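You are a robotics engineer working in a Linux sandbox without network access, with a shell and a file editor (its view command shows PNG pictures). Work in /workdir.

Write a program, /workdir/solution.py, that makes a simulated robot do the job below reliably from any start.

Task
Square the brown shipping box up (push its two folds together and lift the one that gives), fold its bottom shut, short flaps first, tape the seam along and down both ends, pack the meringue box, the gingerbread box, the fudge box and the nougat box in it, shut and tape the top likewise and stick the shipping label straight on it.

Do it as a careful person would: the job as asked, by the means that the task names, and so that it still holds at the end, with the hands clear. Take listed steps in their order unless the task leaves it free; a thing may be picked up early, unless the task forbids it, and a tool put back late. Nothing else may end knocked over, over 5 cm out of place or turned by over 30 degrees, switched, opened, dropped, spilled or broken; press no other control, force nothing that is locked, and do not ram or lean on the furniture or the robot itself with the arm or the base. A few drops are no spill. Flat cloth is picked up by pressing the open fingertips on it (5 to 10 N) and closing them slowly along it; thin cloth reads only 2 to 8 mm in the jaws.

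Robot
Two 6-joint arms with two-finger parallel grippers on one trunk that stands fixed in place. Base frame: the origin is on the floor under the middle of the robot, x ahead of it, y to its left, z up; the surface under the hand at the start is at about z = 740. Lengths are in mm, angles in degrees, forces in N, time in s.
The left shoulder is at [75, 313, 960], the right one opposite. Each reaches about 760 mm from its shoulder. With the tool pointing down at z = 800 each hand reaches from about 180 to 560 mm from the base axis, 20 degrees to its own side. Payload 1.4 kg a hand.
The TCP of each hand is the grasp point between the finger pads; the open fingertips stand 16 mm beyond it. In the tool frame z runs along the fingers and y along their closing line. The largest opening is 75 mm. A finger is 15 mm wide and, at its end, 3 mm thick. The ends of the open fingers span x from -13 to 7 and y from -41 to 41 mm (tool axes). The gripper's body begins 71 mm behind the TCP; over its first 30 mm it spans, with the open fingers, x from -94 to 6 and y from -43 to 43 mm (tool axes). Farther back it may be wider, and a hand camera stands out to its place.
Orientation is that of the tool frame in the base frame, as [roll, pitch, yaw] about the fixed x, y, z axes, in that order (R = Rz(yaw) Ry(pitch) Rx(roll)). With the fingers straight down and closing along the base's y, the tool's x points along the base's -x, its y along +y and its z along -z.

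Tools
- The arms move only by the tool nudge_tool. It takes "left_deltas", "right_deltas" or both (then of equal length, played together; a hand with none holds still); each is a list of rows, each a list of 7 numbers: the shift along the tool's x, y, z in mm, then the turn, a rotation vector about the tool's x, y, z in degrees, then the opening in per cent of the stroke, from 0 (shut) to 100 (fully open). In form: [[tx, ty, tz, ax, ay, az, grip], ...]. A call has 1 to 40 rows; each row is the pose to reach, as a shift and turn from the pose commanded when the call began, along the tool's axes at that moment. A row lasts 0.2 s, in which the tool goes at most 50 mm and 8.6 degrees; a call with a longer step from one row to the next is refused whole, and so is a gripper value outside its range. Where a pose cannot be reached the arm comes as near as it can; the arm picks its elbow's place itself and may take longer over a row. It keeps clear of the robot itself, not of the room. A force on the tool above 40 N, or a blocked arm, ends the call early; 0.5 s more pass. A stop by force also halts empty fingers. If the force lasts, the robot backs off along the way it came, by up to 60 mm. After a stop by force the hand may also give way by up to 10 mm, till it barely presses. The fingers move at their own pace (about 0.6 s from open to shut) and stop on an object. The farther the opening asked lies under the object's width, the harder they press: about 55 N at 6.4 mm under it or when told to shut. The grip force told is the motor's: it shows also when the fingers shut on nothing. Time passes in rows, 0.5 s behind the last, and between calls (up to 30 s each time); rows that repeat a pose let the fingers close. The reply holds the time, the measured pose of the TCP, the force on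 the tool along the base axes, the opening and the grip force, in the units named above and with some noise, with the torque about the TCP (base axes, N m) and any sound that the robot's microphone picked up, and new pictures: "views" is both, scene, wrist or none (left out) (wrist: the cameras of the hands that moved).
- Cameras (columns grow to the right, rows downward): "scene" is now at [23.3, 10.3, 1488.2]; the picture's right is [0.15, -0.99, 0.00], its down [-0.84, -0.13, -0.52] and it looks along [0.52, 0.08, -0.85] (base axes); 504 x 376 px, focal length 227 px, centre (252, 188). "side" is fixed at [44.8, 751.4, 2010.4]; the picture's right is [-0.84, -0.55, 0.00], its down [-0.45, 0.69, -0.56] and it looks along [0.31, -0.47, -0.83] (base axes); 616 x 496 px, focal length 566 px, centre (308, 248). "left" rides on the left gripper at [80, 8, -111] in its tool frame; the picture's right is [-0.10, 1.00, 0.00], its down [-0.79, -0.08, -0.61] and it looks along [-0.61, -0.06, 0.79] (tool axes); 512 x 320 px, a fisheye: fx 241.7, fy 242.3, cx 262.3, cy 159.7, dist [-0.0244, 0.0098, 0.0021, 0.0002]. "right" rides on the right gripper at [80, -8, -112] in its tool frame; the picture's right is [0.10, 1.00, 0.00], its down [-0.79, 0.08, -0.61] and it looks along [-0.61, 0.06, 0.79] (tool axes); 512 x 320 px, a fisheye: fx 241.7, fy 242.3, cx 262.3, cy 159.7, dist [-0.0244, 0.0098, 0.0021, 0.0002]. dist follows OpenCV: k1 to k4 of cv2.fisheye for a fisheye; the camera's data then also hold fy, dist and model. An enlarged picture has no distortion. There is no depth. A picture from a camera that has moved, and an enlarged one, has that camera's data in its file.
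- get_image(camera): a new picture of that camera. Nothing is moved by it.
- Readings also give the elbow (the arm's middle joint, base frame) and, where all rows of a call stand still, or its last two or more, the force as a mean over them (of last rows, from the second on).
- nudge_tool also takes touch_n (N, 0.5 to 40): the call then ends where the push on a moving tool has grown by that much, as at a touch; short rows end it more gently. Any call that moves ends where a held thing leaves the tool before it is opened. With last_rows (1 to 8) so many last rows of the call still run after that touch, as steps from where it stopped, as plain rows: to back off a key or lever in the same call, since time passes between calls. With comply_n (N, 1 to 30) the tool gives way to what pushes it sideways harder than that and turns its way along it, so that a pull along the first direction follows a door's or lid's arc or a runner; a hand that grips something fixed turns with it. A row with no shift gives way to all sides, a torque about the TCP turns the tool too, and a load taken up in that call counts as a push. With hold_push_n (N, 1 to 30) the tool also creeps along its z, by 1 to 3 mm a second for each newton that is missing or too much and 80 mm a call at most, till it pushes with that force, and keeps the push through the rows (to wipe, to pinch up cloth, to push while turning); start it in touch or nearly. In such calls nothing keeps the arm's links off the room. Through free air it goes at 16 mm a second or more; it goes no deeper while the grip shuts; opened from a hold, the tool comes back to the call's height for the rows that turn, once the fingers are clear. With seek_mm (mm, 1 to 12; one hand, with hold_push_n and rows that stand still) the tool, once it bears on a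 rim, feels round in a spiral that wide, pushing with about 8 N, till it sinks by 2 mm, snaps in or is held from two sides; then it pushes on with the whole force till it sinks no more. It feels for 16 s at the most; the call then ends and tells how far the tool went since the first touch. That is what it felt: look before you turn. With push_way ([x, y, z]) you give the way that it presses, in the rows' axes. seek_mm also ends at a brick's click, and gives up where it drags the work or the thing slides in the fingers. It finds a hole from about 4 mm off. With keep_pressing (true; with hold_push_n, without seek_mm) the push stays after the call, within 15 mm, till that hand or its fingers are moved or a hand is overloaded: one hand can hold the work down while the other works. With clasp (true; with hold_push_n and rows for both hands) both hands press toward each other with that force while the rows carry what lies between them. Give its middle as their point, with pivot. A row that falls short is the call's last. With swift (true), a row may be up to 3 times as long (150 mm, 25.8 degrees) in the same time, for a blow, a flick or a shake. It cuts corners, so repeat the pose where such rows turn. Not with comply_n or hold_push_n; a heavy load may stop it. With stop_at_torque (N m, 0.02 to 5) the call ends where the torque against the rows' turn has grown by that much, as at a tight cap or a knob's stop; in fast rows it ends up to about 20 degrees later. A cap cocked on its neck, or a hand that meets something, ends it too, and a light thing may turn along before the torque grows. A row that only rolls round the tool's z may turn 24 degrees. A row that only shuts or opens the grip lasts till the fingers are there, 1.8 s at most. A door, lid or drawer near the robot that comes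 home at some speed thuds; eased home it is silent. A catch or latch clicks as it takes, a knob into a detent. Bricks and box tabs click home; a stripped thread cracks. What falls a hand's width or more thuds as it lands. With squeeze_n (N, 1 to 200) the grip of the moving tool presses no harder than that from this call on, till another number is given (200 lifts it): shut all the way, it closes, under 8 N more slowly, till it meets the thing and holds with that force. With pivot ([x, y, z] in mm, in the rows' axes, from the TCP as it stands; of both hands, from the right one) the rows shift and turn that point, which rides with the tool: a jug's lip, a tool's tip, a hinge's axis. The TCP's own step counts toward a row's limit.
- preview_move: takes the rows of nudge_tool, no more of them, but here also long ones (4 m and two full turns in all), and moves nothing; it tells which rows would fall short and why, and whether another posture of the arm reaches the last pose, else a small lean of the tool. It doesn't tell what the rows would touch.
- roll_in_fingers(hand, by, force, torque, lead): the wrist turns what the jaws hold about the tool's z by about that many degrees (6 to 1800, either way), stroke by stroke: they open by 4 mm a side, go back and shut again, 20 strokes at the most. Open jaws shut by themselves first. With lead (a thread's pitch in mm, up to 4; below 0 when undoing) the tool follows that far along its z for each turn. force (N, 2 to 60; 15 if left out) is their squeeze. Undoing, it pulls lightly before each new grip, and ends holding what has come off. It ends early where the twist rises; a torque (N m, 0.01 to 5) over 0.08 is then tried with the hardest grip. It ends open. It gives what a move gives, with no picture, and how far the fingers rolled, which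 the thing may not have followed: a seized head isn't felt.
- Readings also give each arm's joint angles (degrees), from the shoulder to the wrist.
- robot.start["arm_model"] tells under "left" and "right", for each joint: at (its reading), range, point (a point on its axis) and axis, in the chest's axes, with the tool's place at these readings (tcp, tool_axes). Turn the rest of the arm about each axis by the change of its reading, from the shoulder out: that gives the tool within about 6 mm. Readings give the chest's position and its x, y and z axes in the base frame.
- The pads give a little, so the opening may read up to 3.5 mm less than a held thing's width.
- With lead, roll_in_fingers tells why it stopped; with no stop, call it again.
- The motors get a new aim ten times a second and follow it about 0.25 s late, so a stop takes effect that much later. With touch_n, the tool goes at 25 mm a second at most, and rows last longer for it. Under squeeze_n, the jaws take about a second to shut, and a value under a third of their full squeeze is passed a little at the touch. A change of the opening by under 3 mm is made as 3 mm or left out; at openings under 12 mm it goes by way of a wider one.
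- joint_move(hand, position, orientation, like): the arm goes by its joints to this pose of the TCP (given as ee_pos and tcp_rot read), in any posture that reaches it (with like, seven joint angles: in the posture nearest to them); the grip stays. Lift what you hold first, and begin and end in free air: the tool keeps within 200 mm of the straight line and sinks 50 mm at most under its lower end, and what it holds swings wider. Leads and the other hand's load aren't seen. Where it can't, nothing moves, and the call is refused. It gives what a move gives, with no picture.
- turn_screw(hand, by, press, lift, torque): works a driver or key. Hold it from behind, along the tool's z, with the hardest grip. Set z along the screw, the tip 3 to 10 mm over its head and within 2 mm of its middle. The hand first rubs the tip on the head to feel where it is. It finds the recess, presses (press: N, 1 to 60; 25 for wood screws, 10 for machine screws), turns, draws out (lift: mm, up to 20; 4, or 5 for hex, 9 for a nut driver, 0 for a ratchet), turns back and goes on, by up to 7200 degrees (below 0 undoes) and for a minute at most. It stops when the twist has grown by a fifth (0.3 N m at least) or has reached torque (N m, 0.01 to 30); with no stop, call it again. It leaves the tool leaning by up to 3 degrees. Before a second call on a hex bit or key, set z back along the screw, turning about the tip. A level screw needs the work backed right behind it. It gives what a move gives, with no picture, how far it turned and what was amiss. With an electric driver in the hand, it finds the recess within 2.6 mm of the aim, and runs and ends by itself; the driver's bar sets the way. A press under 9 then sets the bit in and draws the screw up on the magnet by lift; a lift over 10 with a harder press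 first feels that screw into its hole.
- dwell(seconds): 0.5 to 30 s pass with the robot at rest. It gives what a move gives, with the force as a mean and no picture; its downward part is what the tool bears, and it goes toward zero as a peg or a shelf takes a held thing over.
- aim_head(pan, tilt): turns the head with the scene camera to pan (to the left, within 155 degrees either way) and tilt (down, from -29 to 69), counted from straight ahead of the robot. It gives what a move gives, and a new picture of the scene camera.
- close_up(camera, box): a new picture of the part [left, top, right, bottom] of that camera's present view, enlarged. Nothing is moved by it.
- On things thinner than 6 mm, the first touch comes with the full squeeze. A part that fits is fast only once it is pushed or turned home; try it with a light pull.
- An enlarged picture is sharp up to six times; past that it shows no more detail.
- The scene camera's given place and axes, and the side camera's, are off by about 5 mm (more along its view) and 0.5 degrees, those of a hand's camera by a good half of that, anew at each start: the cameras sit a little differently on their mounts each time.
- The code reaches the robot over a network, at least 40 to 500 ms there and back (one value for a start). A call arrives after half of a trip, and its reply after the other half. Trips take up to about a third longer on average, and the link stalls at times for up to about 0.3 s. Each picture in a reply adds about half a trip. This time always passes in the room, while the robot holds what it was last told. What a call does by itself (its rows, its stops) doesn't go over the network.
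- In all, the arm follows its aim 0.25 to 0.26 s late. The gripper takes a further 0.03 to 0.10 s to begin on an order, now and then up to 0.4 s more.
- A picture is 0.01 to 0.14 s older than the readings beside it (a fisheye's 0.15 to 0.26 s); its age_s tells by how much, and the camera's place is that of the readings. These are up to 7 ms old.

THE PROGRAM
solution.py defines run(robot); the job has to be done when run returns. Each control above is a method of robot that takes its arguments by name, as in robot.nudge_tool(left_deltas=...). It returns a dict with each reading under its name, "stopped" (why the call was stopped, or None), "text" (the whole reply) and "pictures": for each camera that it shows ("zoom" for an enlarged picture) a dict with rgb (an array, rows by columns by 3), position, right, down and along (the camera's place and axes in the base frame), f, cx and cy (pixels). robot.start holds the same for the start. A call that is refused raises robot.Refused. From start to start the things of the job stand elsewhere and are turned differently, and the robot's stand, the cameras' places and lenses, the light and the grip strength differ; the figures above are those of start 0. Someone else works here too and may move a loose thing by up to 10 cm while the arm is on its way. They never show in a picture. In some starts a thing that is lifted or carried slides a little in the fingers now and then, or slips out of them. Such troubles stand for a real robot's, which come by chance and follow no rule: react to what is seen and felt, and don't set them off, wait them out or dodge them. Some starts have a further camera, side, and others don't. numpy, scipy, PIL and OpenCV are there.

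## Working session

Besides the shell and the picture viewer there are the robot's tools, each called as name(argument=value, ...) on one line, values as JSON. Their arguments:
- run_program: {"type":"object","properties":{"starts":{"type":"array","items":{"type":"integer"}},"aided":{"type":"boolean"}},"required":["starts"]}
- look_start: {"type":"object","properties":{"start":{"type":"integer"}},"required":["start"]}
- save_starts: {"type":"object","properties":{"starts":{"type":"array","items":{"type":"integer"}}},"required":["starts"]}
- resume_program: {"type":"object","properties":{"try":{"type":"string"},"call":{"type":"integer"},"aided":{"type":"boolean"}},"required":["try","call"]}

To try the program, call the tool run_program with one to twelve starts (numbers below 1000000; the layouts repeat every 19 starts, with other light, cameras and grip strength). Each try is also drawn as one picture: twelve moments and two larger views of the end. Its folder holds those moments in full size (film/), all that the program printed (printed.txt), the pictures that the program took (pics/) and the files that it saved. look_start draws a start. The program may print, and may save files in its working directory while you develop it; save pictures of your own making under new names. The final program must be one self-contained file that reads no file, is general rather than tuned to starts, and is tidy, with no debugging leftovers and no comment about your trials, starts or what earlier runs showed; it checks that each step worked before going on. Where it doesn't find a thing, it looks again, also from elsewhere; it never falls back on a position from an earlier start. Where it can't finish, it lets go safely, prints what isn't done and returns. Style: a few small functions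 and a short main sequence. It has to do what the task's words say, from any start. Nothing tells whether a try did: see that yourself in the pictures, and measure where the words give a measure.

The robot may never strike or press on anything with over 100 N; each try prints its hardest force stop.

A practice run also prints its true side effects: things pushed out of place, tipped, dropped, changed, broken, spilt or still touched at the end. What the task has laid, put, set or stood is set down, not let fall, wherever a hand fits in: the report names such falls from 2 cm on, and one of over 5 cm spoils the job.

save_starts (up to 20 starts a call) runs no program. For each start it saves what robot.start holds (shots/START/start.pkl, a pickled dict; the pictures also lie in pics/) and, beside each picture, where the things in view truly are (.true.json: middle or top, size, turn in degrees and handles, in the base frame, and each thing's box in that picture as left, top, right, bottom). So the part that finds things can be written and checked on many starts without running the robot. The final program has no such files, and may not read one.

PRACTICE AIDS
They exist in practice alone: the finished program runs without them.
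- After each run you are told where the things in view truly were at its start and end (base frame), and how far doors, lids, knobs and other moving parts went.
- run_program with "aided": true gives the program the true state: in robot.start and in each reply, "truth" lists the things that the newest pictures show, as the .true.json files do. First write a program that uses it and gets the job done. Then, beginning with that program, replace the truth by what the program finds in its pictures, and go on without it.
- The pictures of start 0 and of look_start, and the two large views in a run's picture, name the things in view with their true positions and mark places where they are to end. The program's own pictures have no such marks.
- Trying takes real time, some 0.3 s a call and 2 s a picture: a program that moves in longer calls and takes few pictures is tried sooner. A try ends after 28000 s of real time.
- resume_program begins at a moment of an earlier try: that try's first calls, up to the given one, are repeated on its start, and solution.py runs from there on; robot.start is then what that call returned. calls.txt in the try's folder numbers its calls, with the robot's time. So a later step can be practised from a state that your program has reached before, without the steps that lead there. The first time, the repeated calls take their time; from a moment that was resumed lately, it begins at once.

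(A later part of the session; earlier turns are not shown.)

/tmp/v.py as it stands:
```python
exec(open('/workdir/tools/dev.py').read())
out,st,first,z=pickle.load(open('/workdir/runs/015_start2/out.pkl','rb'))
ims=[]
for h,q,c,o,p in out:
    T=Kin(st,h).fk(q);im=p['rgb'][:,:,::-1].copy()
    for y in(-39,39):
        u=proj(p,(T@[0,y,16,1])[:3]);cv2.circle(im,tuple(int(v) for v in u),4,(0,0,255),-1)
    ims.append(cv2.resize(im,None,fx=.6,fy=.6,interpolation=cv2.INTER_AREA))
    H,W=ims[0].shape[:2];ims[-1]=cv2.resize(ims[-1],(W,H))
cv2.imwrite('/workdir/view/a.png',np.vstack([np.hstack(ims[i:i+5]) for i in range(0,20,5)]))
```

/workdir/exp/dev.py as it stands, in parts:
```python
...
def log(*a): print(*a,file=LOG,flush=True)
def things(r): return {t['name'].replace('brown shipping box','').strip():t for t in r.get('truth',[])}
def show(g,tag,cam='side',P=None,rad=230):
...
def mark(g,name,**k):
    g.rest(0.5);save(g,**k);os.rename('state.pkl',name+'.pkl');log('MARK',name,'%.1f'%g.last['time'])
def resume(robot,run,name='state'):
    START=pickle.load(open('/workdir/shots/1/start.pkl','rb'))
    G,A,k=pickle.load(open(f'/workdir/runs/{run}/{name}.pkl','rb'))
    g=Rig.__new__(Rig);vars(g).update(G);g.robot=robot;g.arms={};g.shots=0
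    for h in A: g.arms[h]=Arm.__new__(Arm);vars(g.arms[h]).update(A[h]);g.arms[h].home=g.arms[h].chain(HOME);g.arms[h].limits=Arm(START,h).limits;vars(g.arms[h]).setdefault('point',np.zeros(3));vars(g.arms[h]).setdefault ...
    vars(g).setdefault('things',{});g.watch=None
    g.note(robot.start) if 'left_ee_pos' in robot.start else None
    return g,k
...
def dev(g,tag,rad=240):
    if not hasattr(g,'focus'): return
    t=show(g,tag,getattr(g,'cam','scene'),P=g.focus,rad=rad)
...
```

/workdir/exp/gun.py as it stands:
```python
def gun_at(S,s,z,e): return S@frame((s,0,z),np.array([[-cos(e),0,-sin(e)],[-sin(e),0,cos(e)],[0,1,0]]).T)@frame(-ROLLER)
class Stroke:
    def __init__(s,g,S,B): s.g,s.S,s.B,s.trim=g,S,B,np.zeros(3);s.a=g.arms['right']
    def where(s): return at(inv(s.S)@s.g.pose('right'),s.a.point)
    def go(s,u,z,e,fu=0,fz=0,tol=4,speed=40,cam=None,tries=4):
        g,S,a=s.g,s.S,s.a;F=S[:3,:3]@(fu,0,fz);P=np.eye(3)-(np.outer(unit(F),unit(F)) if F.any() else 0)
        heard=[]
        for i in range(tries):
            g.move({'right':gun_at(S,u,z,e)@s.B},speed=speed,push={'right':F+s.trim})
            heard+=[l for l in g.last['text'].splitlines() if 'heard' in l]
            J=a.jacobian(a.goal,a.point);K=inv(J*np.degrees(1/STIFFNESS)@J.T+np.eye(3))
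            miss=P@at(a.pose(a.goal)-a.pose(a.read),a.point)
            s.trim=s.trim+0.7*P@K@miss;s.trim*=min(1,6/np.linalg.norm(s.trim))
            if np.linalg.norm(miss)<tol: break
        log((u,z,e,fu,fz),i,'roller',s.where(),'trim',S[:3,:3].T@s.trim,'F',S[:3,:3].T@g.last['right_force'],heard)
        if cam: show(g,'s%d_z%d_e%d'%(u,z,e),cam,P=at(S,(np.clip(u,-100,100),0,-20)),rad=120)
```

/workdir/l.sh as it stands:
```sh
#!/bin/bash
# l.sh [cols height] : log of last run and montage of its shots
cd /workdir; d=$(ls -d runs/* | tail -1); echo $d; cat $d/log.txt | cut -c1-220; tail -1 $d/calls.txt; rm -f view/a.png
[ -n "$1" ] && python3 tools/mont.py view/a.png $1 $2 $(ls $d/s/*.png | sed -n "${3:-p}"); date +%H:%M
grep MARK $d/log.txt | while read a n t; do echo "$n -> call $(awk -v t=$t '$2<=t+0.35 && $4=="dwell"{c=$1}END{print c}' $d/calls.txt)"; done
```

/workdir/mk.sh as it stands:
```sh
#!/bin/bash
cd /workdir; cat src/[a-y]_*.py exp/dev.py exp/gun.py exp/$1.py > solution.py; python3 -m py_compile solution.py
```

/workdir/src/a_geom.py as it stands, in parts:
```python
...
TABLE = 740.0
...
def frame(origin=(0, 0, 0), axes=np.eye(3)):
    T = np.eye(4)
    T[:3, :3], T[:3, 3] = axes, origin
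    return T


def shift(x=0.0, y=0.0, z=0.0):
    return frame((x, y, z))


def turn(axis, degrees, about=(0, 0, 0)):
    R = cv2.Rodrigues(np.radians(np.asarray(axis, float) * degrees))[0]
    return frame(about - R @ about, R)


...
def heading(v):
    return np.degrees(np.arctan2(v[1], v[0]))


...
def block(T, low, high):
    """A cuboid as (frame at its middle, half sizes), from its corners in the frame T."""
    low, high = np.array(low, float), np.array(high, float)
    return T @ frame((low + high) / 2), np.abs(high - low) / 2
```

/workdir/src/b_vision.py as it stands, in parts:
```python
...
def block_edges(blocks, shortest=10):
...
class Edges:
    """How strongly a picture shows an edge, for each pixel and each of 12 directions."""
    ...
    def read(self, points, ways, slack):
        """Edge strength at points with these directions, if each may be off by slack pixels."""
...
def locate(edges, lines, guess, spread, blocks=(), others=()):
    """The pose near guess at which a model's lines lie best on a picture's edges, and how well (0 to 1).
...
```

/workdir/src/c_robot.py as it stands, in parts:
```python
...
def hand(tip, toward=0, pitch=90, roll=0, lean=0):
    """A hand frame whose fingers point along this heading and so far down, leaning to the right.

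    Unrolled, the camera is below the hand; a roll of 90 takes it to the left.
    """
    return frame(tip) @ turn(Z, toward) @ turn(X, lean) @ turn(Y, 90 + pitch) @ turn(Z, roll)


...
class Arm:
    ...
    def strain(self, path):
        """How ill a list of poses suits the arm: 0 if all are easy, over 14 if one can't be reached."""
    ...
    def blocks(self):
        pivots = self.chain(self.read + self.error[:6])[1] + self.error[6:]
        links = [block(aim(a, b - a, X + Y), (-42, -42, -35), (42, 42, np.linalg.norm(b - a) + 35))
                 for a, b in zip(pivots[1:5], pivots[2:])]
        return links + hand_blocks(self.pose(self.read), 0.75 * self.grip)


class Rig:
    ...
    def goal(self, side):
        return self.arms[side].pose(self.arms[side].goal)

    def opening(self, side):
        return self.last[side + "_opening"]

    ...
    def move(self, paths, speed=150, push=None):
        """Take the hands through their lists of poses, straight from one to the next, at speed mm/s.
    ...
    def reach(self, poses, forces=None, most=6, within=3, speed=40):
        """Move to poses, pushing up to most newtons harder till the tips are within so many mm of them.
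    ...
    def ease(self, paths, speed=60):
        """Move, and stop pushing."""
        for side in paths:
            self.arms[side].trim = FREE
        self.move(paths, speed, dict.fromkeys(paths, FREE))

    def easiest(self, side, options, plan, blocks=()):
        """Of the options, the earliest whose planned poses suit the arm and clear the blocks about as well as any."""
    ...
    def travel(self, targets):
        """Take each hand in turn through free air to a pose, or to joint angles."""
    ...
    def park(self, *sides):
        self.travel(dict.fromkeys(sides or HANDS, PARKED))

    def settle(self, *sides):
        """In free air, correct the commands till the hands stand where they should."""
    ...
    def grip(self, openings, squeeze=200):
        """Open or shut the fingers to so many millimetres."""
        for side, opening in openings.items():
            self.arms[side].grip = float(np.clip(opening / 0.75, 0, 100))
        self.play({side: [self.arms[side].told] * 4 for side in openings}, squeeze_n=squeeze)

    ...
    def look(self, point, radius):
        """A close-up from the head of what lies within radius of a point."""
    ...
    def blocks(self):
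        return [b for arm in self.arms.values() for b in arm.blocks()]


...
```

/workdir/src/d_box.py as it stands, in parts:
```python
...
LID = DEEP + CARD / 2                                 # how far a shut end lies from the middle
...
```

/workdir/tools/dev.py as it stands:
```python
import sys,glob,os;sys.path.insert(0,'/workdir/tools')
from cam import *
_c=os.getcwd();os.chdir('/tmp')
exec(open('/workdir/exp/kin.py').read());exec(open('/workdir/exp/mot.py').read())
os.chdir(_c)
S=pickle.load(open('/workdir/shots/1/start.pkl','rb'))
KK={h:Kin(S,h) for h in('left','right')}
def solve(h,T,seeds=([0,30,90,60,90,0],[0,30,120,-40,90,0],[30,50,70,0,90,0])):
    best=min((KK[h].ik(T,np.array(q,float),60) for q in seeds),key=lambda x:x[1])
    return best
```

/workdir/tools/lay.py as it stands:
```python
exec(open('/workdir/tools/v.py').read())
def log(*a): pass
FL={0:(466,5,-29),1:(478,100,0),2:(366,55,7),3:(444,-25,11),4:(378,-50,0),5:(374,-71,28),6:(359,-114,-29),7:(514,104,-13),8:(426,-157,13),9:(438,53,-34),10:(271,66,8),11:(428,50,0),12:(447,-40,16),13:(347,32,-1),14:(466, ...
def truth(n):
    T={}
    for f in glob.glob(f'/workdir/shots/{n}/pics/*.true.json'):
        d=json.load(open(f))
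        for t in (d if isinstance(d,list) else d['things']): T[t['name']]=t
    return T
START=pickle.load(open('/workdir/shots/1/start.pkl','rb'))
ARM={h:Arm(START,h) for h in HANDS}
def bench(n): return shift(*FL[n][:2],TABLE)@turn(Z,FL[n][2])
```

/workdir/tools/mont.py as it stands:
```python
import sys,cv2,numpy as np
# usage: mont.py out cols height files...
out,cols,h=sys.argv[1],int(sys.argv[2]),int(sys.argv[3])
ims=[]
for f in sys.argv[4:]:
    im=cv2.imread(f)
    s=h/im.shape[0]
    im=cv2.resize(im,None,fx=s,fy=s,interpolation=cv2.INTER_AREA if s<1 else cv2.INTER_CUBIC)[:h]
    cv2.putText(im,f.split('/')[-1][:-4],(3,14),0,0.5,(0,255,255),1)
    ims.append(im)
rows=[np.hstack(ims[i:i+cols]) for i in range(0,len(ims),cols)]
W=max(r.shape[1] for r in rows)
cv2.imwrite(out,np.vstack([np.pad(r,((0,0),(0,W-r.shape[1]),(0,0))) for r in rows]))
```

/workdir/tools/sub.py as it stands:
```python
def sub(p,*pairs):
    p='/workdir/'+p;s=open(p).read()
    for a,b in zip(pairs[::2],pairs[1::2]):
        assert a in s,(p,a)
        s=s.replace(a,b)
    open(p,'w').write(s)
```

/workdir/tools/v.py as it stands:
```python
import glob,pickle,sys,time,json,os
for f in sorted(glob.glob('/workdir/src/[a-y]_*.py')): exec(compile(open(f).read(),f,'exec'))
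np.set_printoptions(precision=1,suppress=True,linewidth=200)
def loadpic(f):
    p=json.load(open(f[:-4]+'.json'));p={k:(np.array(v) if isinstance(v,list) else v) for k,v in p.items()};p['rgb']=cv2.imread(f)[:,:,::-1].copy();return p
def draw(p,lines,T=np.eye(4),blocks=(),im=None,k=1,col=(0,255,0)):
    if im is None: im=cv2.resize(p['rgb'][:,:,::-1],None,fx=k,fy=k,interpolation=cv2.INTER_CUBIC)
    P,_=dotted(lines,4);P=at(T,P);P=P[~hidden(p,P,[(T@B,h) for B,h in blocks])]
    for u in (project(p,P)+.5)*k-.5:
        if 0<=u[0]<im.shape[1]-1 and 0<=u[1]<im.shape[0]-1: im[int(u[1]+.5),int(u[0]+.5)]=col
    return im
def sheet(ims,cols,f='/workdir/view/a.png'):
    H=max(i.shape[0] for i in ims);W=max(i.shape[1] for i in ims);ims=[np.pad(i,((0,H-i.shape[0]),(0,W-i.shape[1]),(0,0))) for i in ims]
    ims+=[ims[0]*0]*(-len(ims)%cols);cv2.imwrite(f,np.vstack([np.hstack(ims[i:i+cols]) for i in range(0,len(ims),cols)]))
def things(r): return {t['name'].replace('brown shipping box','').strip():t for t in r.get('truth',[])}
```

```bash
cd /workdir && ./l.sh 3 320 | cut -c1-170
```

```text
runs/082_start1
(-140.0, -70, 97, 0, 0) [-139.5   -2.7  -67.2] axis [0.9 0.6] e 97 trim [-1.   0.3 -3. ] F [-0.   1.  -0.1] []
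(-127.0, -70, 97, 0, 0) [-128.3    0.3  -75.4] axis [1.8 1.1] e 98 trim [-0.3  1.2  2.1] F [-6.7 -5.1 -6.9] []
(-126.0, -70, 97, 11, 0) [-113.8   -2.3  -72.2] axis [0.4 0.9] e 100 trim [-0.   1.7  2.6] F [-17.7  -5.2  -7.1] ['rip']
(-126.0, -58, 97, 11, 0) [-112.5   -2.8  -59.1] axis [0.2 0.9] e 100 trim [-0.   2.3  2.9] F [ -9.9  -0.3 -10. ] ['rip']
w-58 | btf=90 ftf=89 ltf=90 rtf=90 | in None None | tips [362.3  34.4 843.4] [598.1 -52.7 956.1]
(-126.0, -46, 97, 11, 0) [-111.8   -2.5  -50.3] axis [0.2 0.9] e 100 trim [0.  3.1 3.6] F [ -9.8  -1.3 -10. ] ['snap, rip']
(-126.0, -34, 97, 11, 0) [-112.4   -3.   -34.2] axis [0.2 0.8] e 100 trim [-0.   3.6  3.8] F [-9.3 -0.4 -9.9] ['rip']
(-126.0, -22, 97, 11, 0) [-112.3   -2.9  -21.7] axis [0.2 0.8] e 100 trim [-0.   4.1  3.9] F [-9.3 -1.  -9.7] []
(-126.0, -10, 97, 11, 0) [-112.3   -2.9   -8.6] axis [0.2 0.8] e 100 trim [-0.   4.5  3.9] F [ -8.4  -1.  -10.5] ['rip']
w-10 | btf=90 ftf=90 ltf=90 rtf=90 | in None None | tips [362.4  34.4 843.4] [ 597.7  -52.7 1006.7]
(-126.0, -6, 97, 6, 0) [-47.6   3.8  13.8] axis [-6.1  1.8] e 108 trim [-0.  -2.9 -5.2] F [ 0.3  2.1 -1.5] ['rip']
(-127.0, -6, 97, 0.01, 0) [-104.3   -9.    10.4] axis [-1.5 -0.2] e 99 trim [-0.   0.1 -6. ] F [6.2 2.6 1.1] ['rip']
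(-128.0, 20, 97, 0, 0) [-122.     5.6    9.8] axis [0.9 2.2] e 99 trim [-1.1 -1.6 -2.5] F [ 6.3  4.  -7.2] []
up | btf=90 ftf=90 ltf=90 rtf=90 | in None None | tips [379.5  39.3 844.8] [ 602.2  -60.3 1025.8]
(-99, 18, 97, 0, 0) [-98.2  -3.6  14.7] axis [1.3 0.5] e 98 trim [0.4 1.7 1.3] F [-10.4  -7.1  -4.5] []
(-99, 12.0, 97, 0, 2) [-96.8   0.1  11. ] axis [1.3 0.8] e 99 trim [-0.3  2.4 -0. ] F [-2.9 -2.4  1.5] []
(-99, 12.0, 97, 0, 6) [-96.9   0.4   9.8] axis [1.4 0.8] e 99 trim [-0.7  2.3 -0. ] F [-2.9 -1.6  3.7] []
(-99, 12.0, 97, 0, 11) [-97.3   0.6   9.4] axis [1.4 0.9] e 99 trim [-0.8  2.2 -0. ] F [-1.8 -1.5  8.1] []
(-87, 12.0, 93, 0, 11) [-94.    3.2   8. ] axis [1.2 0.4] e 93 trim [-0.4  1.6 -0. ] F [-6.5 -4.7  5.8] []
(-75, 12.0, 89, 0, 11) [-90.3   3.4   7.5] axis [1.9 0.5] e 88 trim [0.4 0.8 0. ] F [-7.2 -4.5  4.7] []
(-63, 12.0, 86, 0, 11) [-69.6   2.9   7.2] axis [1.2 0.6] e 85 trim [ 0.7  0.3 -0. ] F [-7.8 -5.   4.5] ['rip']
(-51, 12.0, 82, 0, 11) [-52.9   1.6   7.5] axis [0.4 0.7] e 82 trim [ 0.8 -0.1 -0. ] F [-5.4 -4.5  3.9] []
(-39, 12.0, 78, 0, 11) [-37.5   2.6   6.4] axis [0.2 0.8] e 78 trim [ 0.7 -0.7 -0. ] F [-6.4 -3.9  5.4] ['rip']
(-27, 12.0, 74, 0, 11) [-26.1   3.5   6.2] axis [-0.   0.9] e 74 trim [ 0.5 -1.6 -0. ] F [-4.9 -4.2  6.4] ['rip']
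(-15, 12.0, 71, 0, 11) [-14.8   2.3   5.9] axis [-0.1  0.8] e 71 trim [ 0.3 -2.1 -0. ] F [-5.4 -4.4  4.7] []
mid | btf=90 ftf=90 ltf=90 rtf=90 | in None None | tips [380.6  40.5 844.5] [ 424.8   20.9 1030.4]
(-3, 12.0, 68, 0, 11) [-2.3  1.3  6.2] axis [-0.5  0.8] e 68 trim [ 0.2 -2.5 -0. ] F [-6.1 -4.9  2.9] ['rip']
(9, 12.0, 65, 0, 11) [11.8  1.7  5.4] axis [-0.8  1. ] e 65 trim [-0.1 -3.1 -0. ] F [-4.9 -6.   4.1] ['rip']
(21, 12.0, 62, 0, 11) [23.5  1.1  5.9] axis [-1.1  0.8] e 62 trim [-0.5 -3.6 -0. ] F [-4.4 -4.4  2.3] ['rip']
(33, 12.0, 59, 0, 11) [33.7  1.9  5. ] axis [-1.   1.3] e 59 trim [-0.7 -4.2 -0. ] F [-4.3 -5.3  2.6] []
(45, 12.0, 56, 0, 11) [45.5  1.3  6.1] axis [-1.2  1.2] e 56 trim [-0.9 -4.6 -0. ] F [-4.4 -5.6  2.5] ['rip']
(57, 12.0, 54, 0, 11) [57.8  1.   5.5] axis [-1.4  1. ] e 54 trim [-1.1 -4.9 -0. ] F [-3.8 -5.5  1.5] []
s57 | btf=90 ftf=90 ltf=90 rtf=90 | in None None | tips [256.  475.7 998.2] [ 312.    71.7 1014.4]
(69, 12.0, 52, 0, 11) [70.9  0.9  6.2] axis [-1.4  1.1] e 52 trim [-1.4 -5.4 -0. ] F [-2.8 -5.4  1.3] ['rip']
(81, 12.0, 50, 0, 11) [82.1  0.7  5.8] axis [-1.4  1.3] e 50 trim [-1.7 -5.7 -0. ] F [-2.9  0.2  6.5] ['rip']
(93, 12.0, 48, 0, 11) [92.6  0.2  5.7] axis [-1.6  1.4] e 48 trim [-1.6 -5.7 -0. ] F [-2.1 -0.7  5.5] []
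(105, 12.0, 47, 0, 11) [105.1  -0.2   6. ] axis [-1.6  1.3] e 47 trim [-1.6 -5.7  0. ] F [-1.8  0.8  6.9] ['rip']
s105 | btf=90 ftf=90 ltf=90 rtf=90 | in None None | tips [256.3 476.  998.6] [ 251.6  100.2 1004. ]
(106, 13.0, 47, 0, 0.01) [104.1  -1.7  15.6] axis [-1.4  0.3] e 46 trim [1.3 0.1 0. ] F [-1.9 -1.9 -8.6] []
(106, 45, 47, 0, 0) [105.5  -0.5  47.3] axis [-1.4  0.1] e 46 trim [ 1.3 -0.1 -0.2] F [ -1.5  -0.7 -10.7] []
endS | btf=90 ftf=90 ltf=90 rtf=90 | in None None | tips [256.6 476.3 999. ] [ 248.4   98.9 1044.1]
1002 1899.0 s close_up
13:12
```

View /workdir/view/a.png

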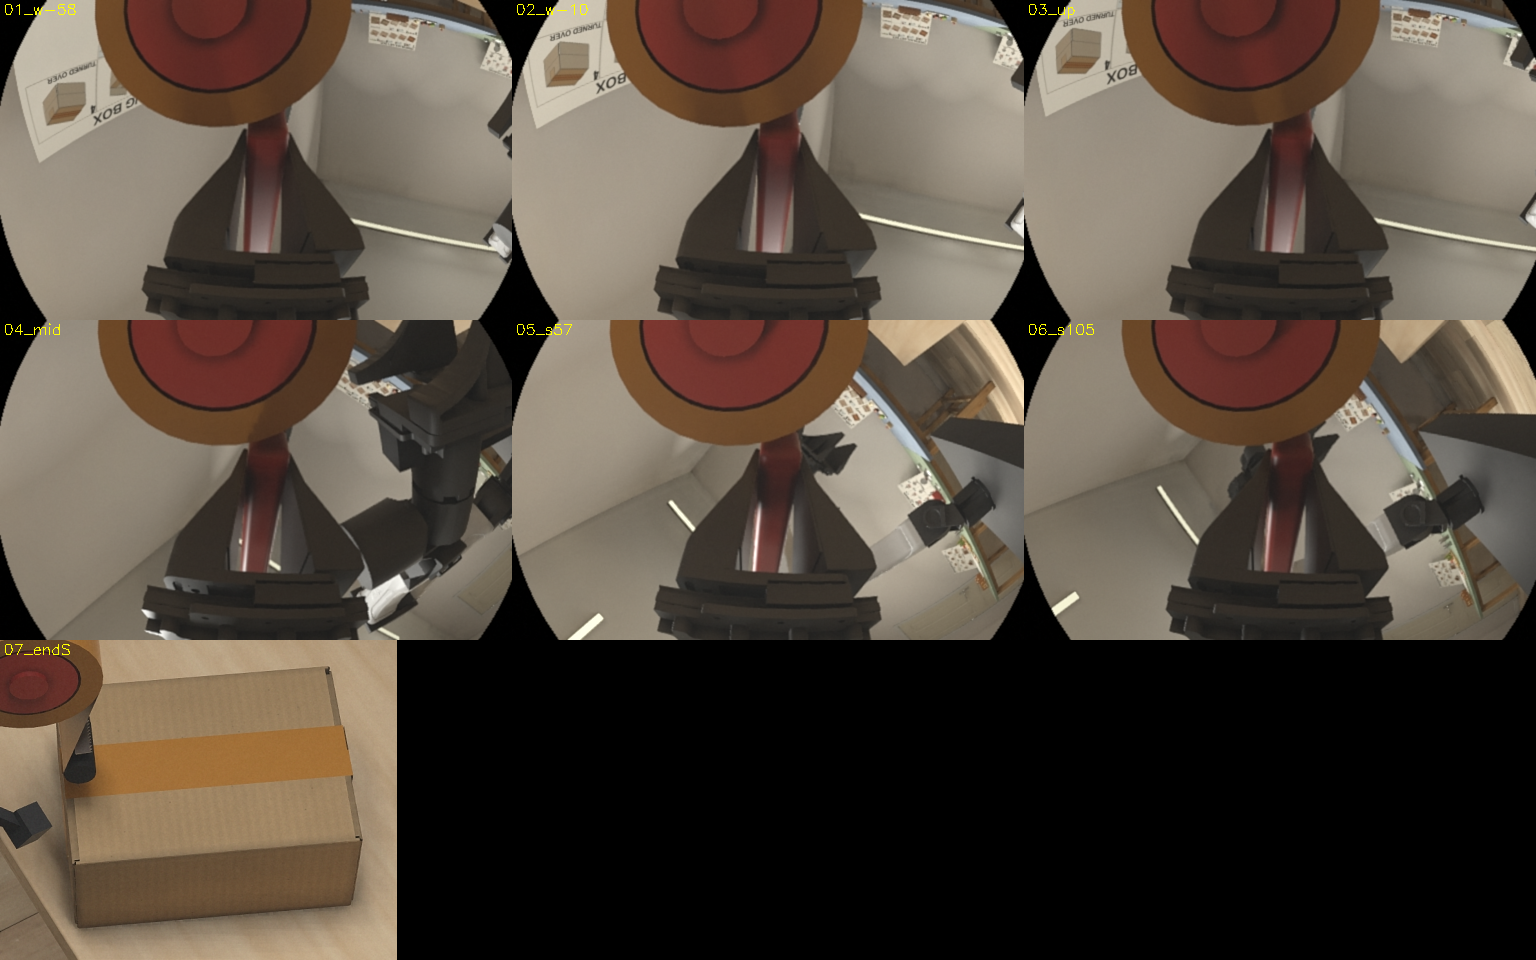

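```bash
cd /workdir && ls runs/081_start1/film; python3 -c "
from PIL import Image
im=Image.open('runs/081_start1/film.png');print(im.size)"
```

```text
00_1507s.png
01_1587s.png
02_1587s.png
03_1673s.png
04_1763s.png
05_1763s.png
06_1857s.png
07_1857s.png
08_1956s.png
09_2060s.png
10_2060s.png
11_2080s.png
(1280, 1000)
```

View /workdir/runs/081_start1/film.png

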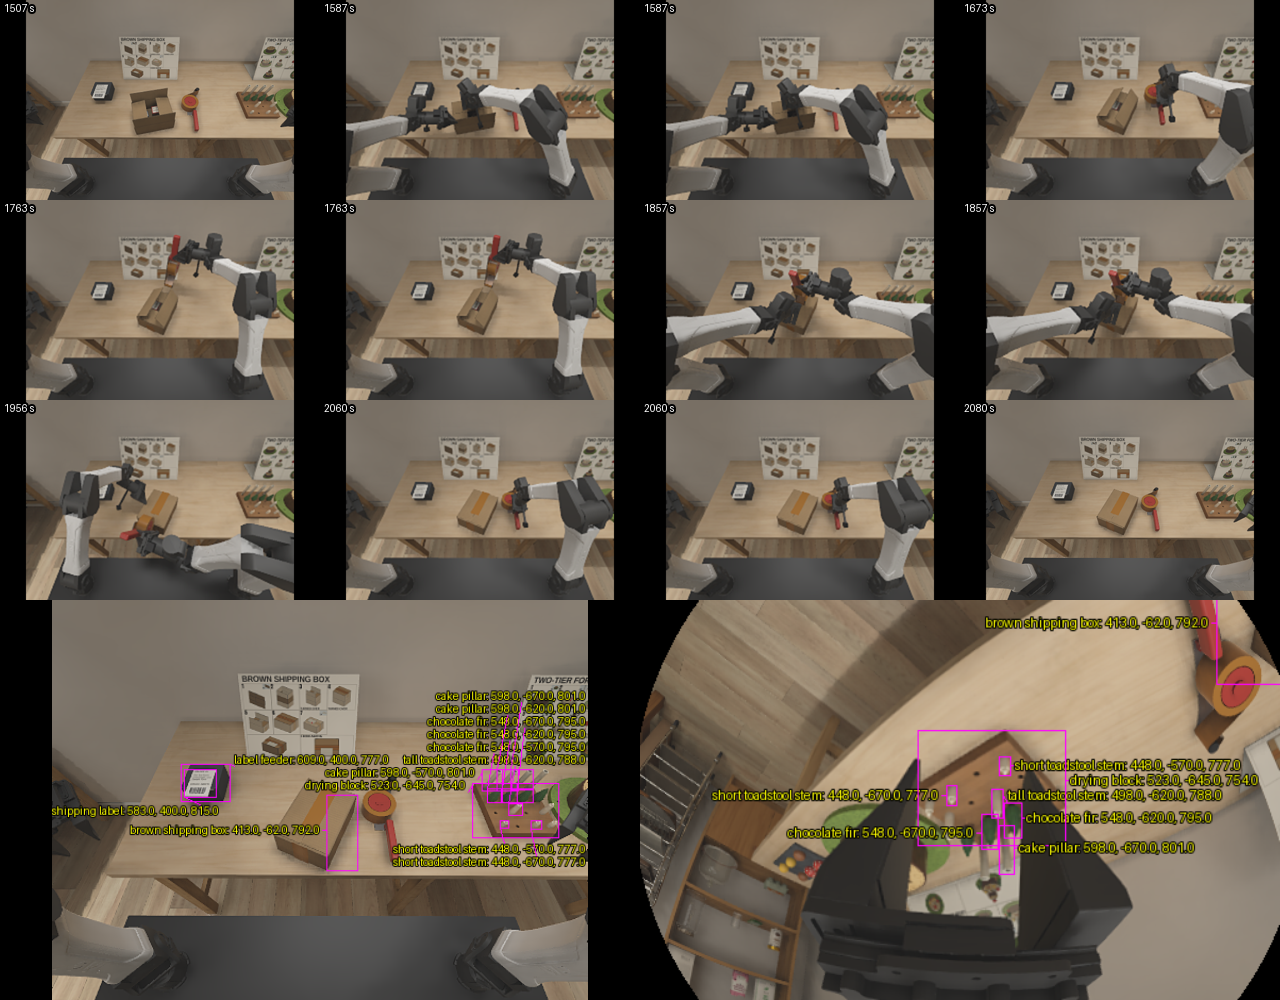

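```bash
cd /workdir && cat > /tmp/p2.py <<'E'
exec(open('/workdir/tools/lay.py').read())
a=ARM['left'];a.grip=25
for n in range(19):
    T=truth(n);l=T.get('shipping label')
    if not l: print(n,'no label');continue
    L=frame(l['centre'])@turn(Z,l['yaw']+90)
    s=''
    for roll in (90,-90):
        s+=' | '+' '.join('%3.0f'%a.strain([L@shift(-x,0,z)@hand((-44,0,0),0,p,roll) for x,z in((0,0),(35,5),(30,60))]) for p in (0,10,20,30,40))
    print(n,l['centre'],l['yaw']+90,s)
print(l,T.get('label feeder'))
for cy in(-25,20):
  seat=shift(440,cy,TABLE+LID)@turn(Z,67)
  for roll in(90,-90): print(cy,roll,[round(a.strain(seat@hand((40,44,LID+3),-90,p,roll))) for p in(10,20,30,40,50,60)])
E
python3 /tmp/p2.py
```

```text
0 [512.0, 390.0, 815.0] -19.0  |  56  29  10  16  20 |  35   5   0   0   0
1 [583.0, 400.0, 815.0] 0.0  |  46  28   6   0   0 |  38  19   0   0   0
2 [443.0, 361.0, 815.0] -19.0  |  84  54  19  19  22 |  56  19   0   0   0
3 [482.0, 305.0, 815.0] -7.0  |  82  67  40  11   5 |  71  52  23   5   0
4 [483.0, 250.0, 815.0] 0.0  |  71  52  24   4   0 |  80  65  38  10   4
5 [543.0, 224.0, 815.0] -22.0  |  58  40  15   0   0 |  47  26   2   0   0
6 [535.0, 182.0, 815.0] -15.0  |  56  38  14   0   0 |  55  37  13   0   0
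7 [564.0, 388.0, 815.0] -8.0  |  50  31   7   0   1 |  37  16   0   0   0
8 [643.0, 171.0, 815.0] -5.0  |  25   8   0   0   0 |  30  13   0   0   0
9 [647.0, 377.0, 815.0] 28.0  |  18   0   0   0   0 |  29  11   0   0   3
10 [483.0, 347.0, 815.0] -9.0  |  80  63  34  10   3 |  61  38   9   0   0
11 [533.0, 350.0, 815.0] 0.0  |  62  45  20   0   0 |  56  37  12   0   0
12 [485.0, 272.0, 815.0] 29.0  |  40   5   0   0   0 |  63  31  17  24  27
13 [483.0, 300.0, 815.0] 0.0  |  78  62  34   9   2 |  78  62  34   9   2
14 [528.0, 296.0, 815.0] -18.0  |  63  44  18   0   1 |  47  25   0   0   0
15 [533.0, 350.0, 815.0] 0.0  |  62  45  20   0   0 |  56  37  12   0   0
16 [483.0, 250.0, 815.0] 0.0  |  71  52  24   4   0 |  80  65  38  10   4
17 [609.0, 227.0, 815.0] -13.0  |  40  23   1   0   0 |  36  18   0   0   0
18 [483.0, 350.0, 815.0] 0.0  |  80  65  38  10   4 |  71  52  24   4   0
{'name': 'shipping label', 'centre': [483.0, 350.0, 815.0], 'size': [76.0, 114.0, 0.0], 'yaw': -90.0, 'tilt': 0, 'foot_top_z': [814.0, 816.0], 'box': [277, 128, 336, 201]} {'name': 'label feeder', 'centre': [509.0, 350.0, 777.0], 'size': [120.0, 118.0, 75.0], 'yaw': -90.0, 'tilt': 0, 'foot_top_z': [740.0, 815.0], 'box': [261, 121, 350, 214]}
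-25 90 [14, 0, 0, 0, 0, 0]
-25 -90 [24, 0, 0, 0, 0, 0]
20 90 [23, 0, 0, 0, 0, 0]
20 -90 [31, 5, 0, 0, 0, 0]
```

```bash
cd /workdir && cat > src/k_label.py <<'E'

# ---------------------------------------------------------------- the label

# The label's frame lies in its middle, with x toward its top, away from the end that overhangs the feeder.
LABEL, FEEDER = np.array([57.0, 38, 0]), ((-34, -59, -75), (86, 59, -0.5))


def find_label(rig, guess, spread):
    feeder = [block(np.eye(4), *FEEDER)]
    corners = LABEL * [(1, 1, 0), (1, -1, 0), (-1, -1, 0), (-1, 1, 0), (1, 1, 0)]
    lines = 2 * list(zip(corners, corners[1:])) + block_edges(feeder)
    T, fit = locate(Edges(rig.look(guess[:3, 3], 110)), lines, guess, spread, feeder, rig.blocks())
    log("label", T[:3, 3], round(heading(T[:3, 0]), 1), round(fit, 2))
    return T


def take_label(rig, label):
    """Pinch the label's free end and peel it off the feeder; returns the grasp."""
    grasp = lambda roll: hand((13 - LABEL[0], 0, 0), 0, 30, roll)
    poses = lambda roll: [label @ shift(x, 0, z) @ grasp(roll) for x, z in ((-40, 45), (-35, 0), (0, 0))]
    roll = rig.easiest("left", (-90, 90), poses)
    above, before, on = poses(roll)
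    rig.grip({"left": 36})
    rig.travel({"left": above})
    rig.move({"left": before}, 80)
    rig.settle("left")
    rig.move({"left": on}, 30)
    rig.settle("left")
    dev(rig, "at", 110)
    rig.grip({"left": 0})
    dev(rig, "pinch %.1f" % rig.opening("left"), 110)
    for x, z in ((0, 15), (0, 40), (-10, 70), (-30, 110)):
        rig.move({"left": label @ shift(x, 0, z) @ grasp(roll)}, 30)
        dev(rig, "z%d" % z, 130)
    return grasp(roll)
E
cat > exp/e45.py <<'E'
def run(robot):
    g,k=resume(robot,'081_start1','taped');g.cam='side';g.top=1;seat=k['seat']
    g.things['printer']=block(shift(569,396,815),*FEEDER)
    g.travel({'right':hand((620,-290,850),25,45,-90)});g.settle('right');show(g,'far','right')
    g.park('right')
    L=find_label(g,shift(569,396,815),(20,20,0,0,0,8));g.focus=L[:3,3]+(-30,0,20);g.watch='shipping label'
    G=take_label(g,L);show(g,'wrist','left')
    T=seat@shift(40,0,LID)@turn(Z,-90)
    g.travel({'left':shift(z=130)@T@G});g.settle('left');g.focus=T[:3,3]+50*Z
    dev(g,'over',130);g.cam='scene';dev(g,'over',130);show(g,'wrist','left')
    mark(g,'held',seat=seat,G=G)
E
./mk.sh e45
```

```text
(no output)
```

resume_program(try="081_start1", call=1093, aided=true)

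```text
start 1: the program ran to its end; ended at 2140 s after 36 calls; force stops 0; side effects: order label is still touched; picture: runs/083_start1/film.png
truly, at the start (base frame, mm): meringue box middle [409.0, 337.0, 761.0], turned -169.0 degrees; brown shipping box inside top [433.0, 180.0, 823.0], turned -90.0 degrees; gingerbread box middle [401.0, 509.0, 757.0], turned -46.0 degrees; fudge box middle [491.0, -370.0, 755.0], turned 93.0 degrees; nougat box middle [379.0, -408.0, 754.0], turned 130.0 degrees; shipping label middle [583.0, 400.0, 815.0], turned -90.0 degrees; short toadstool stem middle [448.0, -570.0, 777.0], turned -90.0 degrees; tall toadstool stem middle [498.0, -620.0, 788.0], turned -90.0 degrees; chocolate fir middle [548.0, -570.0, 795.0], turned -90.0 degrees; red tape gun middle [486.0, -204.0, 769.0], turned -2.0 degrees; short toadstool stem middle [448.0, -670.0, 777.0], turned -90.0 degrees; chocolate fir middle [548.0, -620.0, 795.0], turned -90.0 degrees; cake pillar middle [598.0, -570.0, 801.0], turned -90.0 degrees; drying block middle [523.0, -645.0, 754.0], turned -90.0 degrees; chocolate fir middle [548.0, -670.0, 795.0], turned -90.0 degrees; cake pillar middle [598.0, -620.0, 801.0], turned -90.0 degrees
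truly, at the end (base frame, mm): brown shipping box middle [413.0, -62.0, 792.0], turned 156.0 degrees; shipping label middle [452.0, 55.0, 945.0], turned -113.0 degrees; brown shipping box right top flap middle [381.0, 42.0, 839.0], turned to 90.0 degrees (shut 90.0, open 0.0); brown shipping box back top flap middle [462.0, 50.0, 843.0], turned to 90.2 degrees (shut 90.0, open 0.0); brown shipping box front top flap middle [429.0, -25.0, 843.0], turned to 90.0 degrees (shut 90.0, open 0.0); brown shipping box left top flap middle [510.0, -17.0, 839.0], turned to 90.0 degrees (shut 90.0, open 0.0); brown shipping box right wall middle [344.0, 59.0, 792.0], turned to 89.4 degrees (shut 90.0, open 0.0); brown shipping box back wall middle [479.0, 88.0, 792.0], turned to 90.6 degrees (shut 90.0, open 0.0); brown shipping box left wall middle [548.0, -33.0, 792.0], turned to 89.4 degrees (shut 90.0, open 0.0); brown shipping box front bottom flap middle [429.0, -25.0, 742.0], turned to 90.0 degrees (shut 90.0, open 0.0); short toadstool stem middle [448.0, -570.0, 777.0], turned -90.0 degrees; red tape gun middle [481.0, -197.0, 769.0], turned 0.0 degrees; short toadstool stem middle [448.0, -670.0, 777.0], turned -90.0 degrees; tall toadstool stem middle [498.0, -620.0, 788.0], turned -90.0 degrees; chocolate fir middle [548.0, -570.0, 795.0], turned -90.0 degrees; chocolate fir middle [548.0, -620.0, 795.0], turned -90.0 degrees
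truly, parts that move: brown shipping box front top flap turns from 90 (shut) to 0 (open) degrees: 39.9 at the start, 39.9 to 90.3 on the way, 90 at the end; brown shipping box back top flap turns from 90 (shut) to 0 (open) degrees: 52.5 at the start, 52.5 to 90.3 on the way, 90.2 at the end; brown shipping box right top flap turns from 90 (shut) to 0 (open) degrees: 87.7 at the start, 87.7 to 90 on the way, 90 at the end; brown shipping box left top flap turns from 90 (shut) to 0 (open) degrees: 87 at the start, 87 to 90 on the way, 90 at the end; brown shipping box right wall turns from 90 (shut) to 0 (open) degrees: 89.5 at the start, 89.4 to 89.5 on the way, 89.4 at the end; brown shipping box back wall turns from 90 (shut) to 0 (open) degrees: 90.5 at the start, 90.5 to 90.6 on the way, 90.6 at the end; brown shipping box right bottom flap turns from 90 (shut) to 0 (open) degrees: 89.7 at the start, 89.7 to 89.7 on the way, 89.7 at the end; brown shipping box back bottom flap turns from 90 (shut) to 0 (open) degrees: 90 at the start, 90 to 90 on the way, 90 at the end
```

```bash
cd /workdir && ./l.sh 4 320 | cut -c1-170
```

```text
runs/083_start1
far | btf=90 ftf=90 ltf=90 | in None None | tips [ 254.7  475.5 1002.9] [ 616.6 -287.8  844.4]
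label [570.  393.8 815. ] -0.1 0.59
easiest left -90 0.0
at | btf=90 ltf=90 rtf=90 | in None None | tips [527.3 393.4 815.6] [ 242.8 -490.2 1003.5]
      {'centre': [583.0, 400.0, 815.0], 'yaw': -90.0, 'tilt': 0, 'foot_top_z': [814.0, 816.0]} Fr [-0.7, 0.6, -2.1] 49.8
pinch 0.3 | btf=90 ltf=90 rtf=90 | in None None | tips [531.5 394.3 825.2] [ 242.3 -490.7 1003.9]
      {'centre': [587.0, 401.0, 824.0], 'yaw': -90.0, 'tilt': 0, 'foot_top_z': [815.0, 833.0]} Fr [-0.5, 2.1, -2.6] 49.8
z15 | btf=90 ltf=90 rtf=90 | in None None | tips [529.9 394.1 827.8] [ 242.3 -490.7 1003.9]
      {'centre': [585.0, 401.0, 825.0], 'yaw': -89.0, 'tilt': 0, 'foot_top_z': [815.0, 834.0]} Fr [0.0, 0.9, -2.9] 49.8
z40 | btf=90 ltf=90 rtf=90 | in None None | tips [528.6 392.6 850. ] [ 242.3 -490.7 1003.9]
      {'centre': [581.0, 400.0, 835.0], 'yaw': -89.0, 'tilt': 20, 'foot_top_z': [815.0, 855.0]} Fr [1.0, 0.9, -1.7] 49.8
z70 | btf=90 ltf=90 rtf=90 | in None None | tips [517.1 390.2 878.4] [ 242.6 -491.  1004.4]
      {'centre': [562.0, 394.0, 849.0], 'yaw': -90.0, 'tilt': 39, 'foot_top_z': [815.0, 884.0]} Fr [0.3, 1.0, -2.8] 49.8
z110 | btf=90 rtf=90 | in None None | tips [497.4 391.1 919.2] [ 242.6 -491.  1004.4]
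      {'centre': [540.0, 394.0, 888.0], 'yaw': -90.0, 'tilt': 43, 'foot_top_z': [851.0, 925.0]} Fr [0.2, 0.5, -2.6] 49.8
wrist | btf=90 ltf=90 rtf=90 | in None None | tips [497.4 391.1 919.2] [ 242.6 -491.  1004.4]
      {'centre': [540.0, 394.0, 888.0], 'yaw': -90.0, 'tilt': 43, 'foot_top_z': [851.0, 925.0]} Fr [0.2, 0.5, -2.6] 49.8
over | btf=90 ftf=90 ltf=90 rtf=90 | in None None | tips [409.9  63.2 975.7] [ 242.5 -491.6 1004.9]
      {'centre': [452.0, 55.0, 944.0], 'yaw': -113.0, 'tilt': 43, 'foot_top_z': [907.0, 981.0]} Fr [0.8, -0.3, -1.8] 49.8
over | btf=90 ftf=90 ltf=90 rtf=90 | in None None | tips [409.9  63.2 975.7] [ 242.5 -491.6 1004.9]
      {'centre': [452.0, 55.0, 944.0], 'yaw': -113.0, 'tilt': 43, 'foot_top_z': [908.0, 981.0]} Fr [0.8, -0.3, -1.8] 49.8
wrist | btf=90 ftf=90 ltf=90 rtf=90 | in None None | tips [409.9  63.2 975.7] [ 242.5 -491.6 1004.9]
      {'centre': [452.0, 55.0, 945.0], 'yaw': -113.0, 'tilt': 43, 'foot_top_z': [908.0, 981.0]} Fr [0.8, -0.3, -1.8] 49.8
MARK held 2139.4
1129 2139.4 s dwell
13:23
held -> call 1129
```

View /workdir/view/a.png

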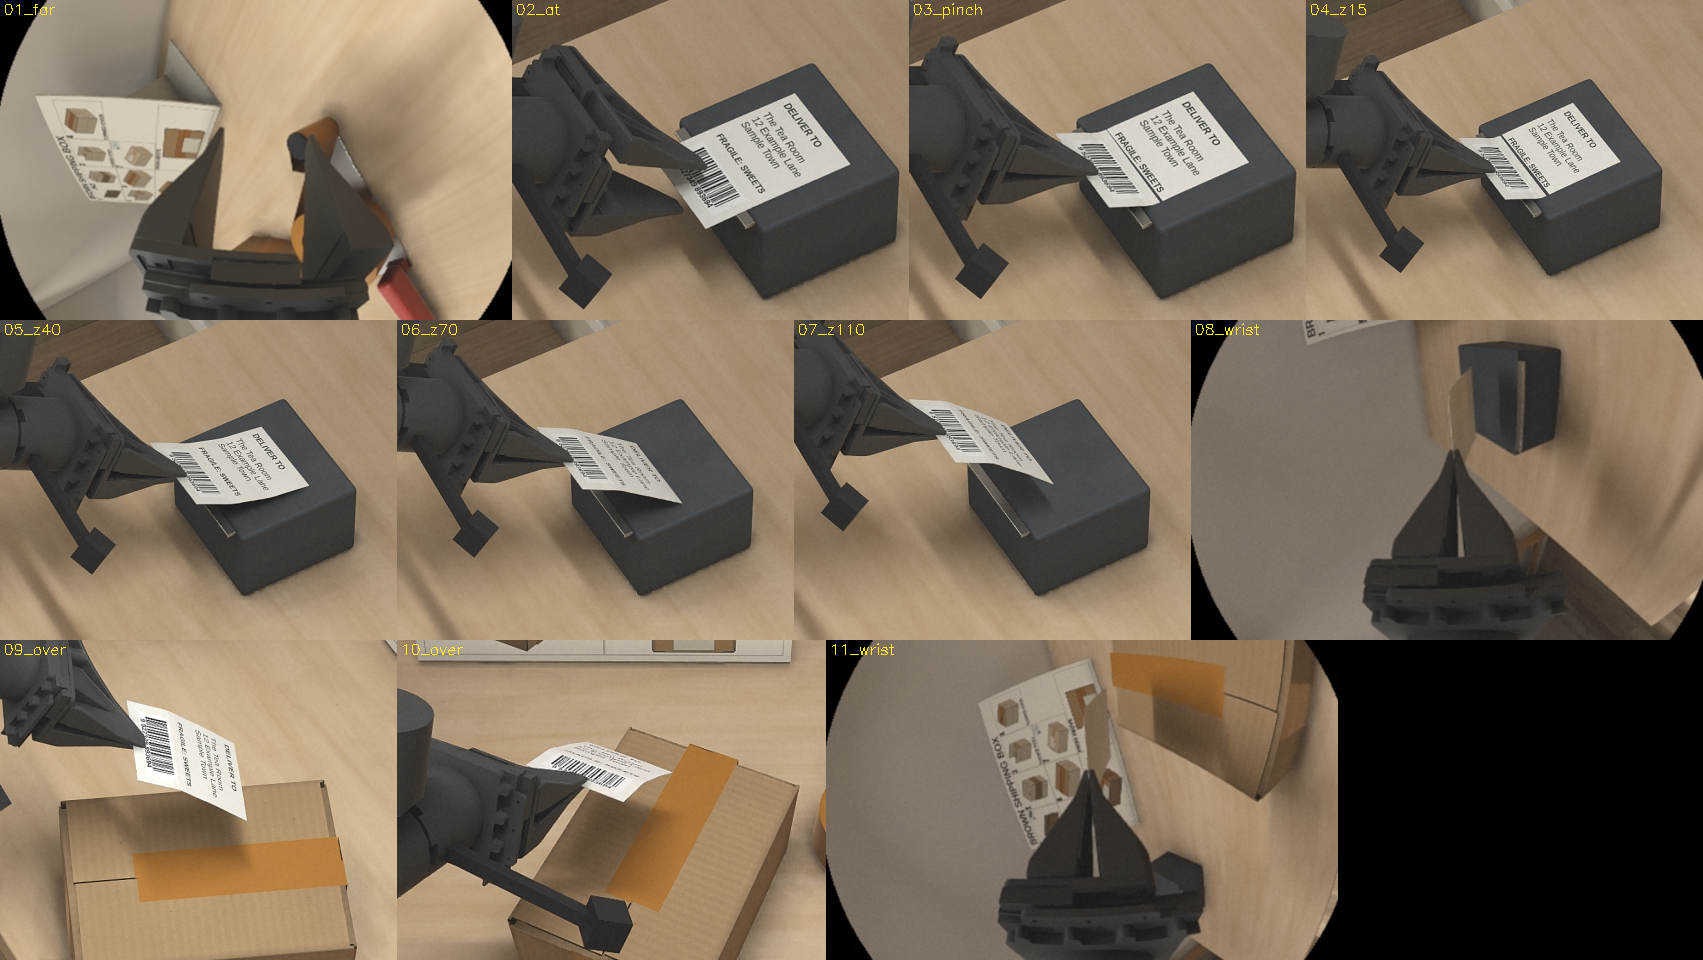

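```bash
cd /workdir
cat > /tmp/ed.py <<'E'
exec(open('tools/sub.py').read())
s=open('src/k_label.py').read()
s=s[:s.index('def take_label')]+'''def pinched(label, roll, x=0, z=0):
    """The left hand on the label's first third, which it holds at a slant."""
    return label @ hand((x - 41, 0, z + 12.5), 0, 30, roll)


def take_label(rig, label):
    """Pinch the label's free end and peel it off the feeder; returns the hand's roll."""
    way = lambda roll: [pinched(label, roll, x, z) for x, z in ((-40, 35), (-35, -8), (0, -8))]
    roll = rig.easiest("left", (-90, 90), way)
    above, before, on = way(roll)
    rig.grip({"left": 42})
    rig.travel({"left": above})
    rig.move({"left": before}, 80)
    rig.settle("left")
    rig.move({"left": on}, 30)
    rig.settle("left")
    rig.grip({"left": 14})
    rig.move({"left": pinched(label, roll)}, 30)
    rig.settle("left")
    dev(rig, "at", 110)
    rig.grip({"left": 0})
    dev(rig, "pinch %.1f" % rig.opening("left"), 110)
    rig.move({"left": [pinched(label, roll, x, z) for x, z in ((3, 25), (10, 55), (-20, 100))]}, 30)
    return roll


def stick_label(rig, seat, roll):
    """Lay the label on one half of the top, far end first, and press it on."""
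    def dab(x, y=0):
        T = label @ hand((x, y, 0), 60, 60)
        rig.move({"right": shift(z=14) @ T}, 80)
        rig.settle("right")
        rig.move({"right": T}, 30)
        rig.reach({"right": T}, {"right": -10 * Z})
        dev(rig, "dab", 110)

    def lift():
        rig.ease({"right": [rig.goal("right"), shift(z=16) @ rig.goal("right")]})

    label = seat @ shift(40, 0, LID) @ turn(Z, -90)
    rig.grip({"right": 0})
    rig.travel({"left": pinched(label, roll, 22, 100)})
    for x, z in ((22, 62), (19, 50), (10, 30), (3, 12), (0, 0)):
        rig.move({"left": pinched(label, roll, x, z)}, 30)
        rig.settle("left")
        dev(rig, "z%d" % z, 130)
    rig.travel({"right": label @ hand((38, 0, 60), 60, 60)})
    dab(38)
    lift()
    dab(5)
    rig.grip({"left": 13})
    dev(rig, "open", 110)
    rig.move({"left": [pinched(label, roll, -35, 4), pinched(label, roll, -50, 70)]}, 30)
    dev(rig, "off", 110)
    rig.park("left")
    lift()
    dab(-38)
    lift()
'''
open('src/k_label.py','w').write(s)
E
python3 /tmp/ed.py; cat > exp/e45.py <<'E'
def run(robot):
    g,k=resume(robot,'081_start1','taped');g.cam='side';g.top=1;seat=k['seat']
    g.things['printer']=block(shift(569,396,815),*FEEDER)
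    g.travel({'right':hand((620,-230,850),50,45,-90)});g.settle('right');show(g,'far','right')
    g.park('right')
    L=find_label(g,shift(569,396,815),(20,20,0,0,0,8));g.focus=L[:3,3]+(-30,0,20);g.watch='shipping label'
    roll=take_label(g,L);g.focus=seat[:3,3]+(10,30,70)
    stick_label(g,seat,roll)
    T=g.goal('right');g.park();dev(g,'end',130);g.cam='scene';dev(g,'end',130)
    g.travel({'right':shift(z=30)@T});T=shift(z=-16)@T;g.move({'right':T},30);g.move({'right':T},30,{'right':-6*Z});g.move({'right':shift(20,20)@T},30);g.ease({'right':shift(20,20,60)@T});g.park();dev(g,'wiped',130)
E
./mk.sh e45
```

```text
(no output)
```

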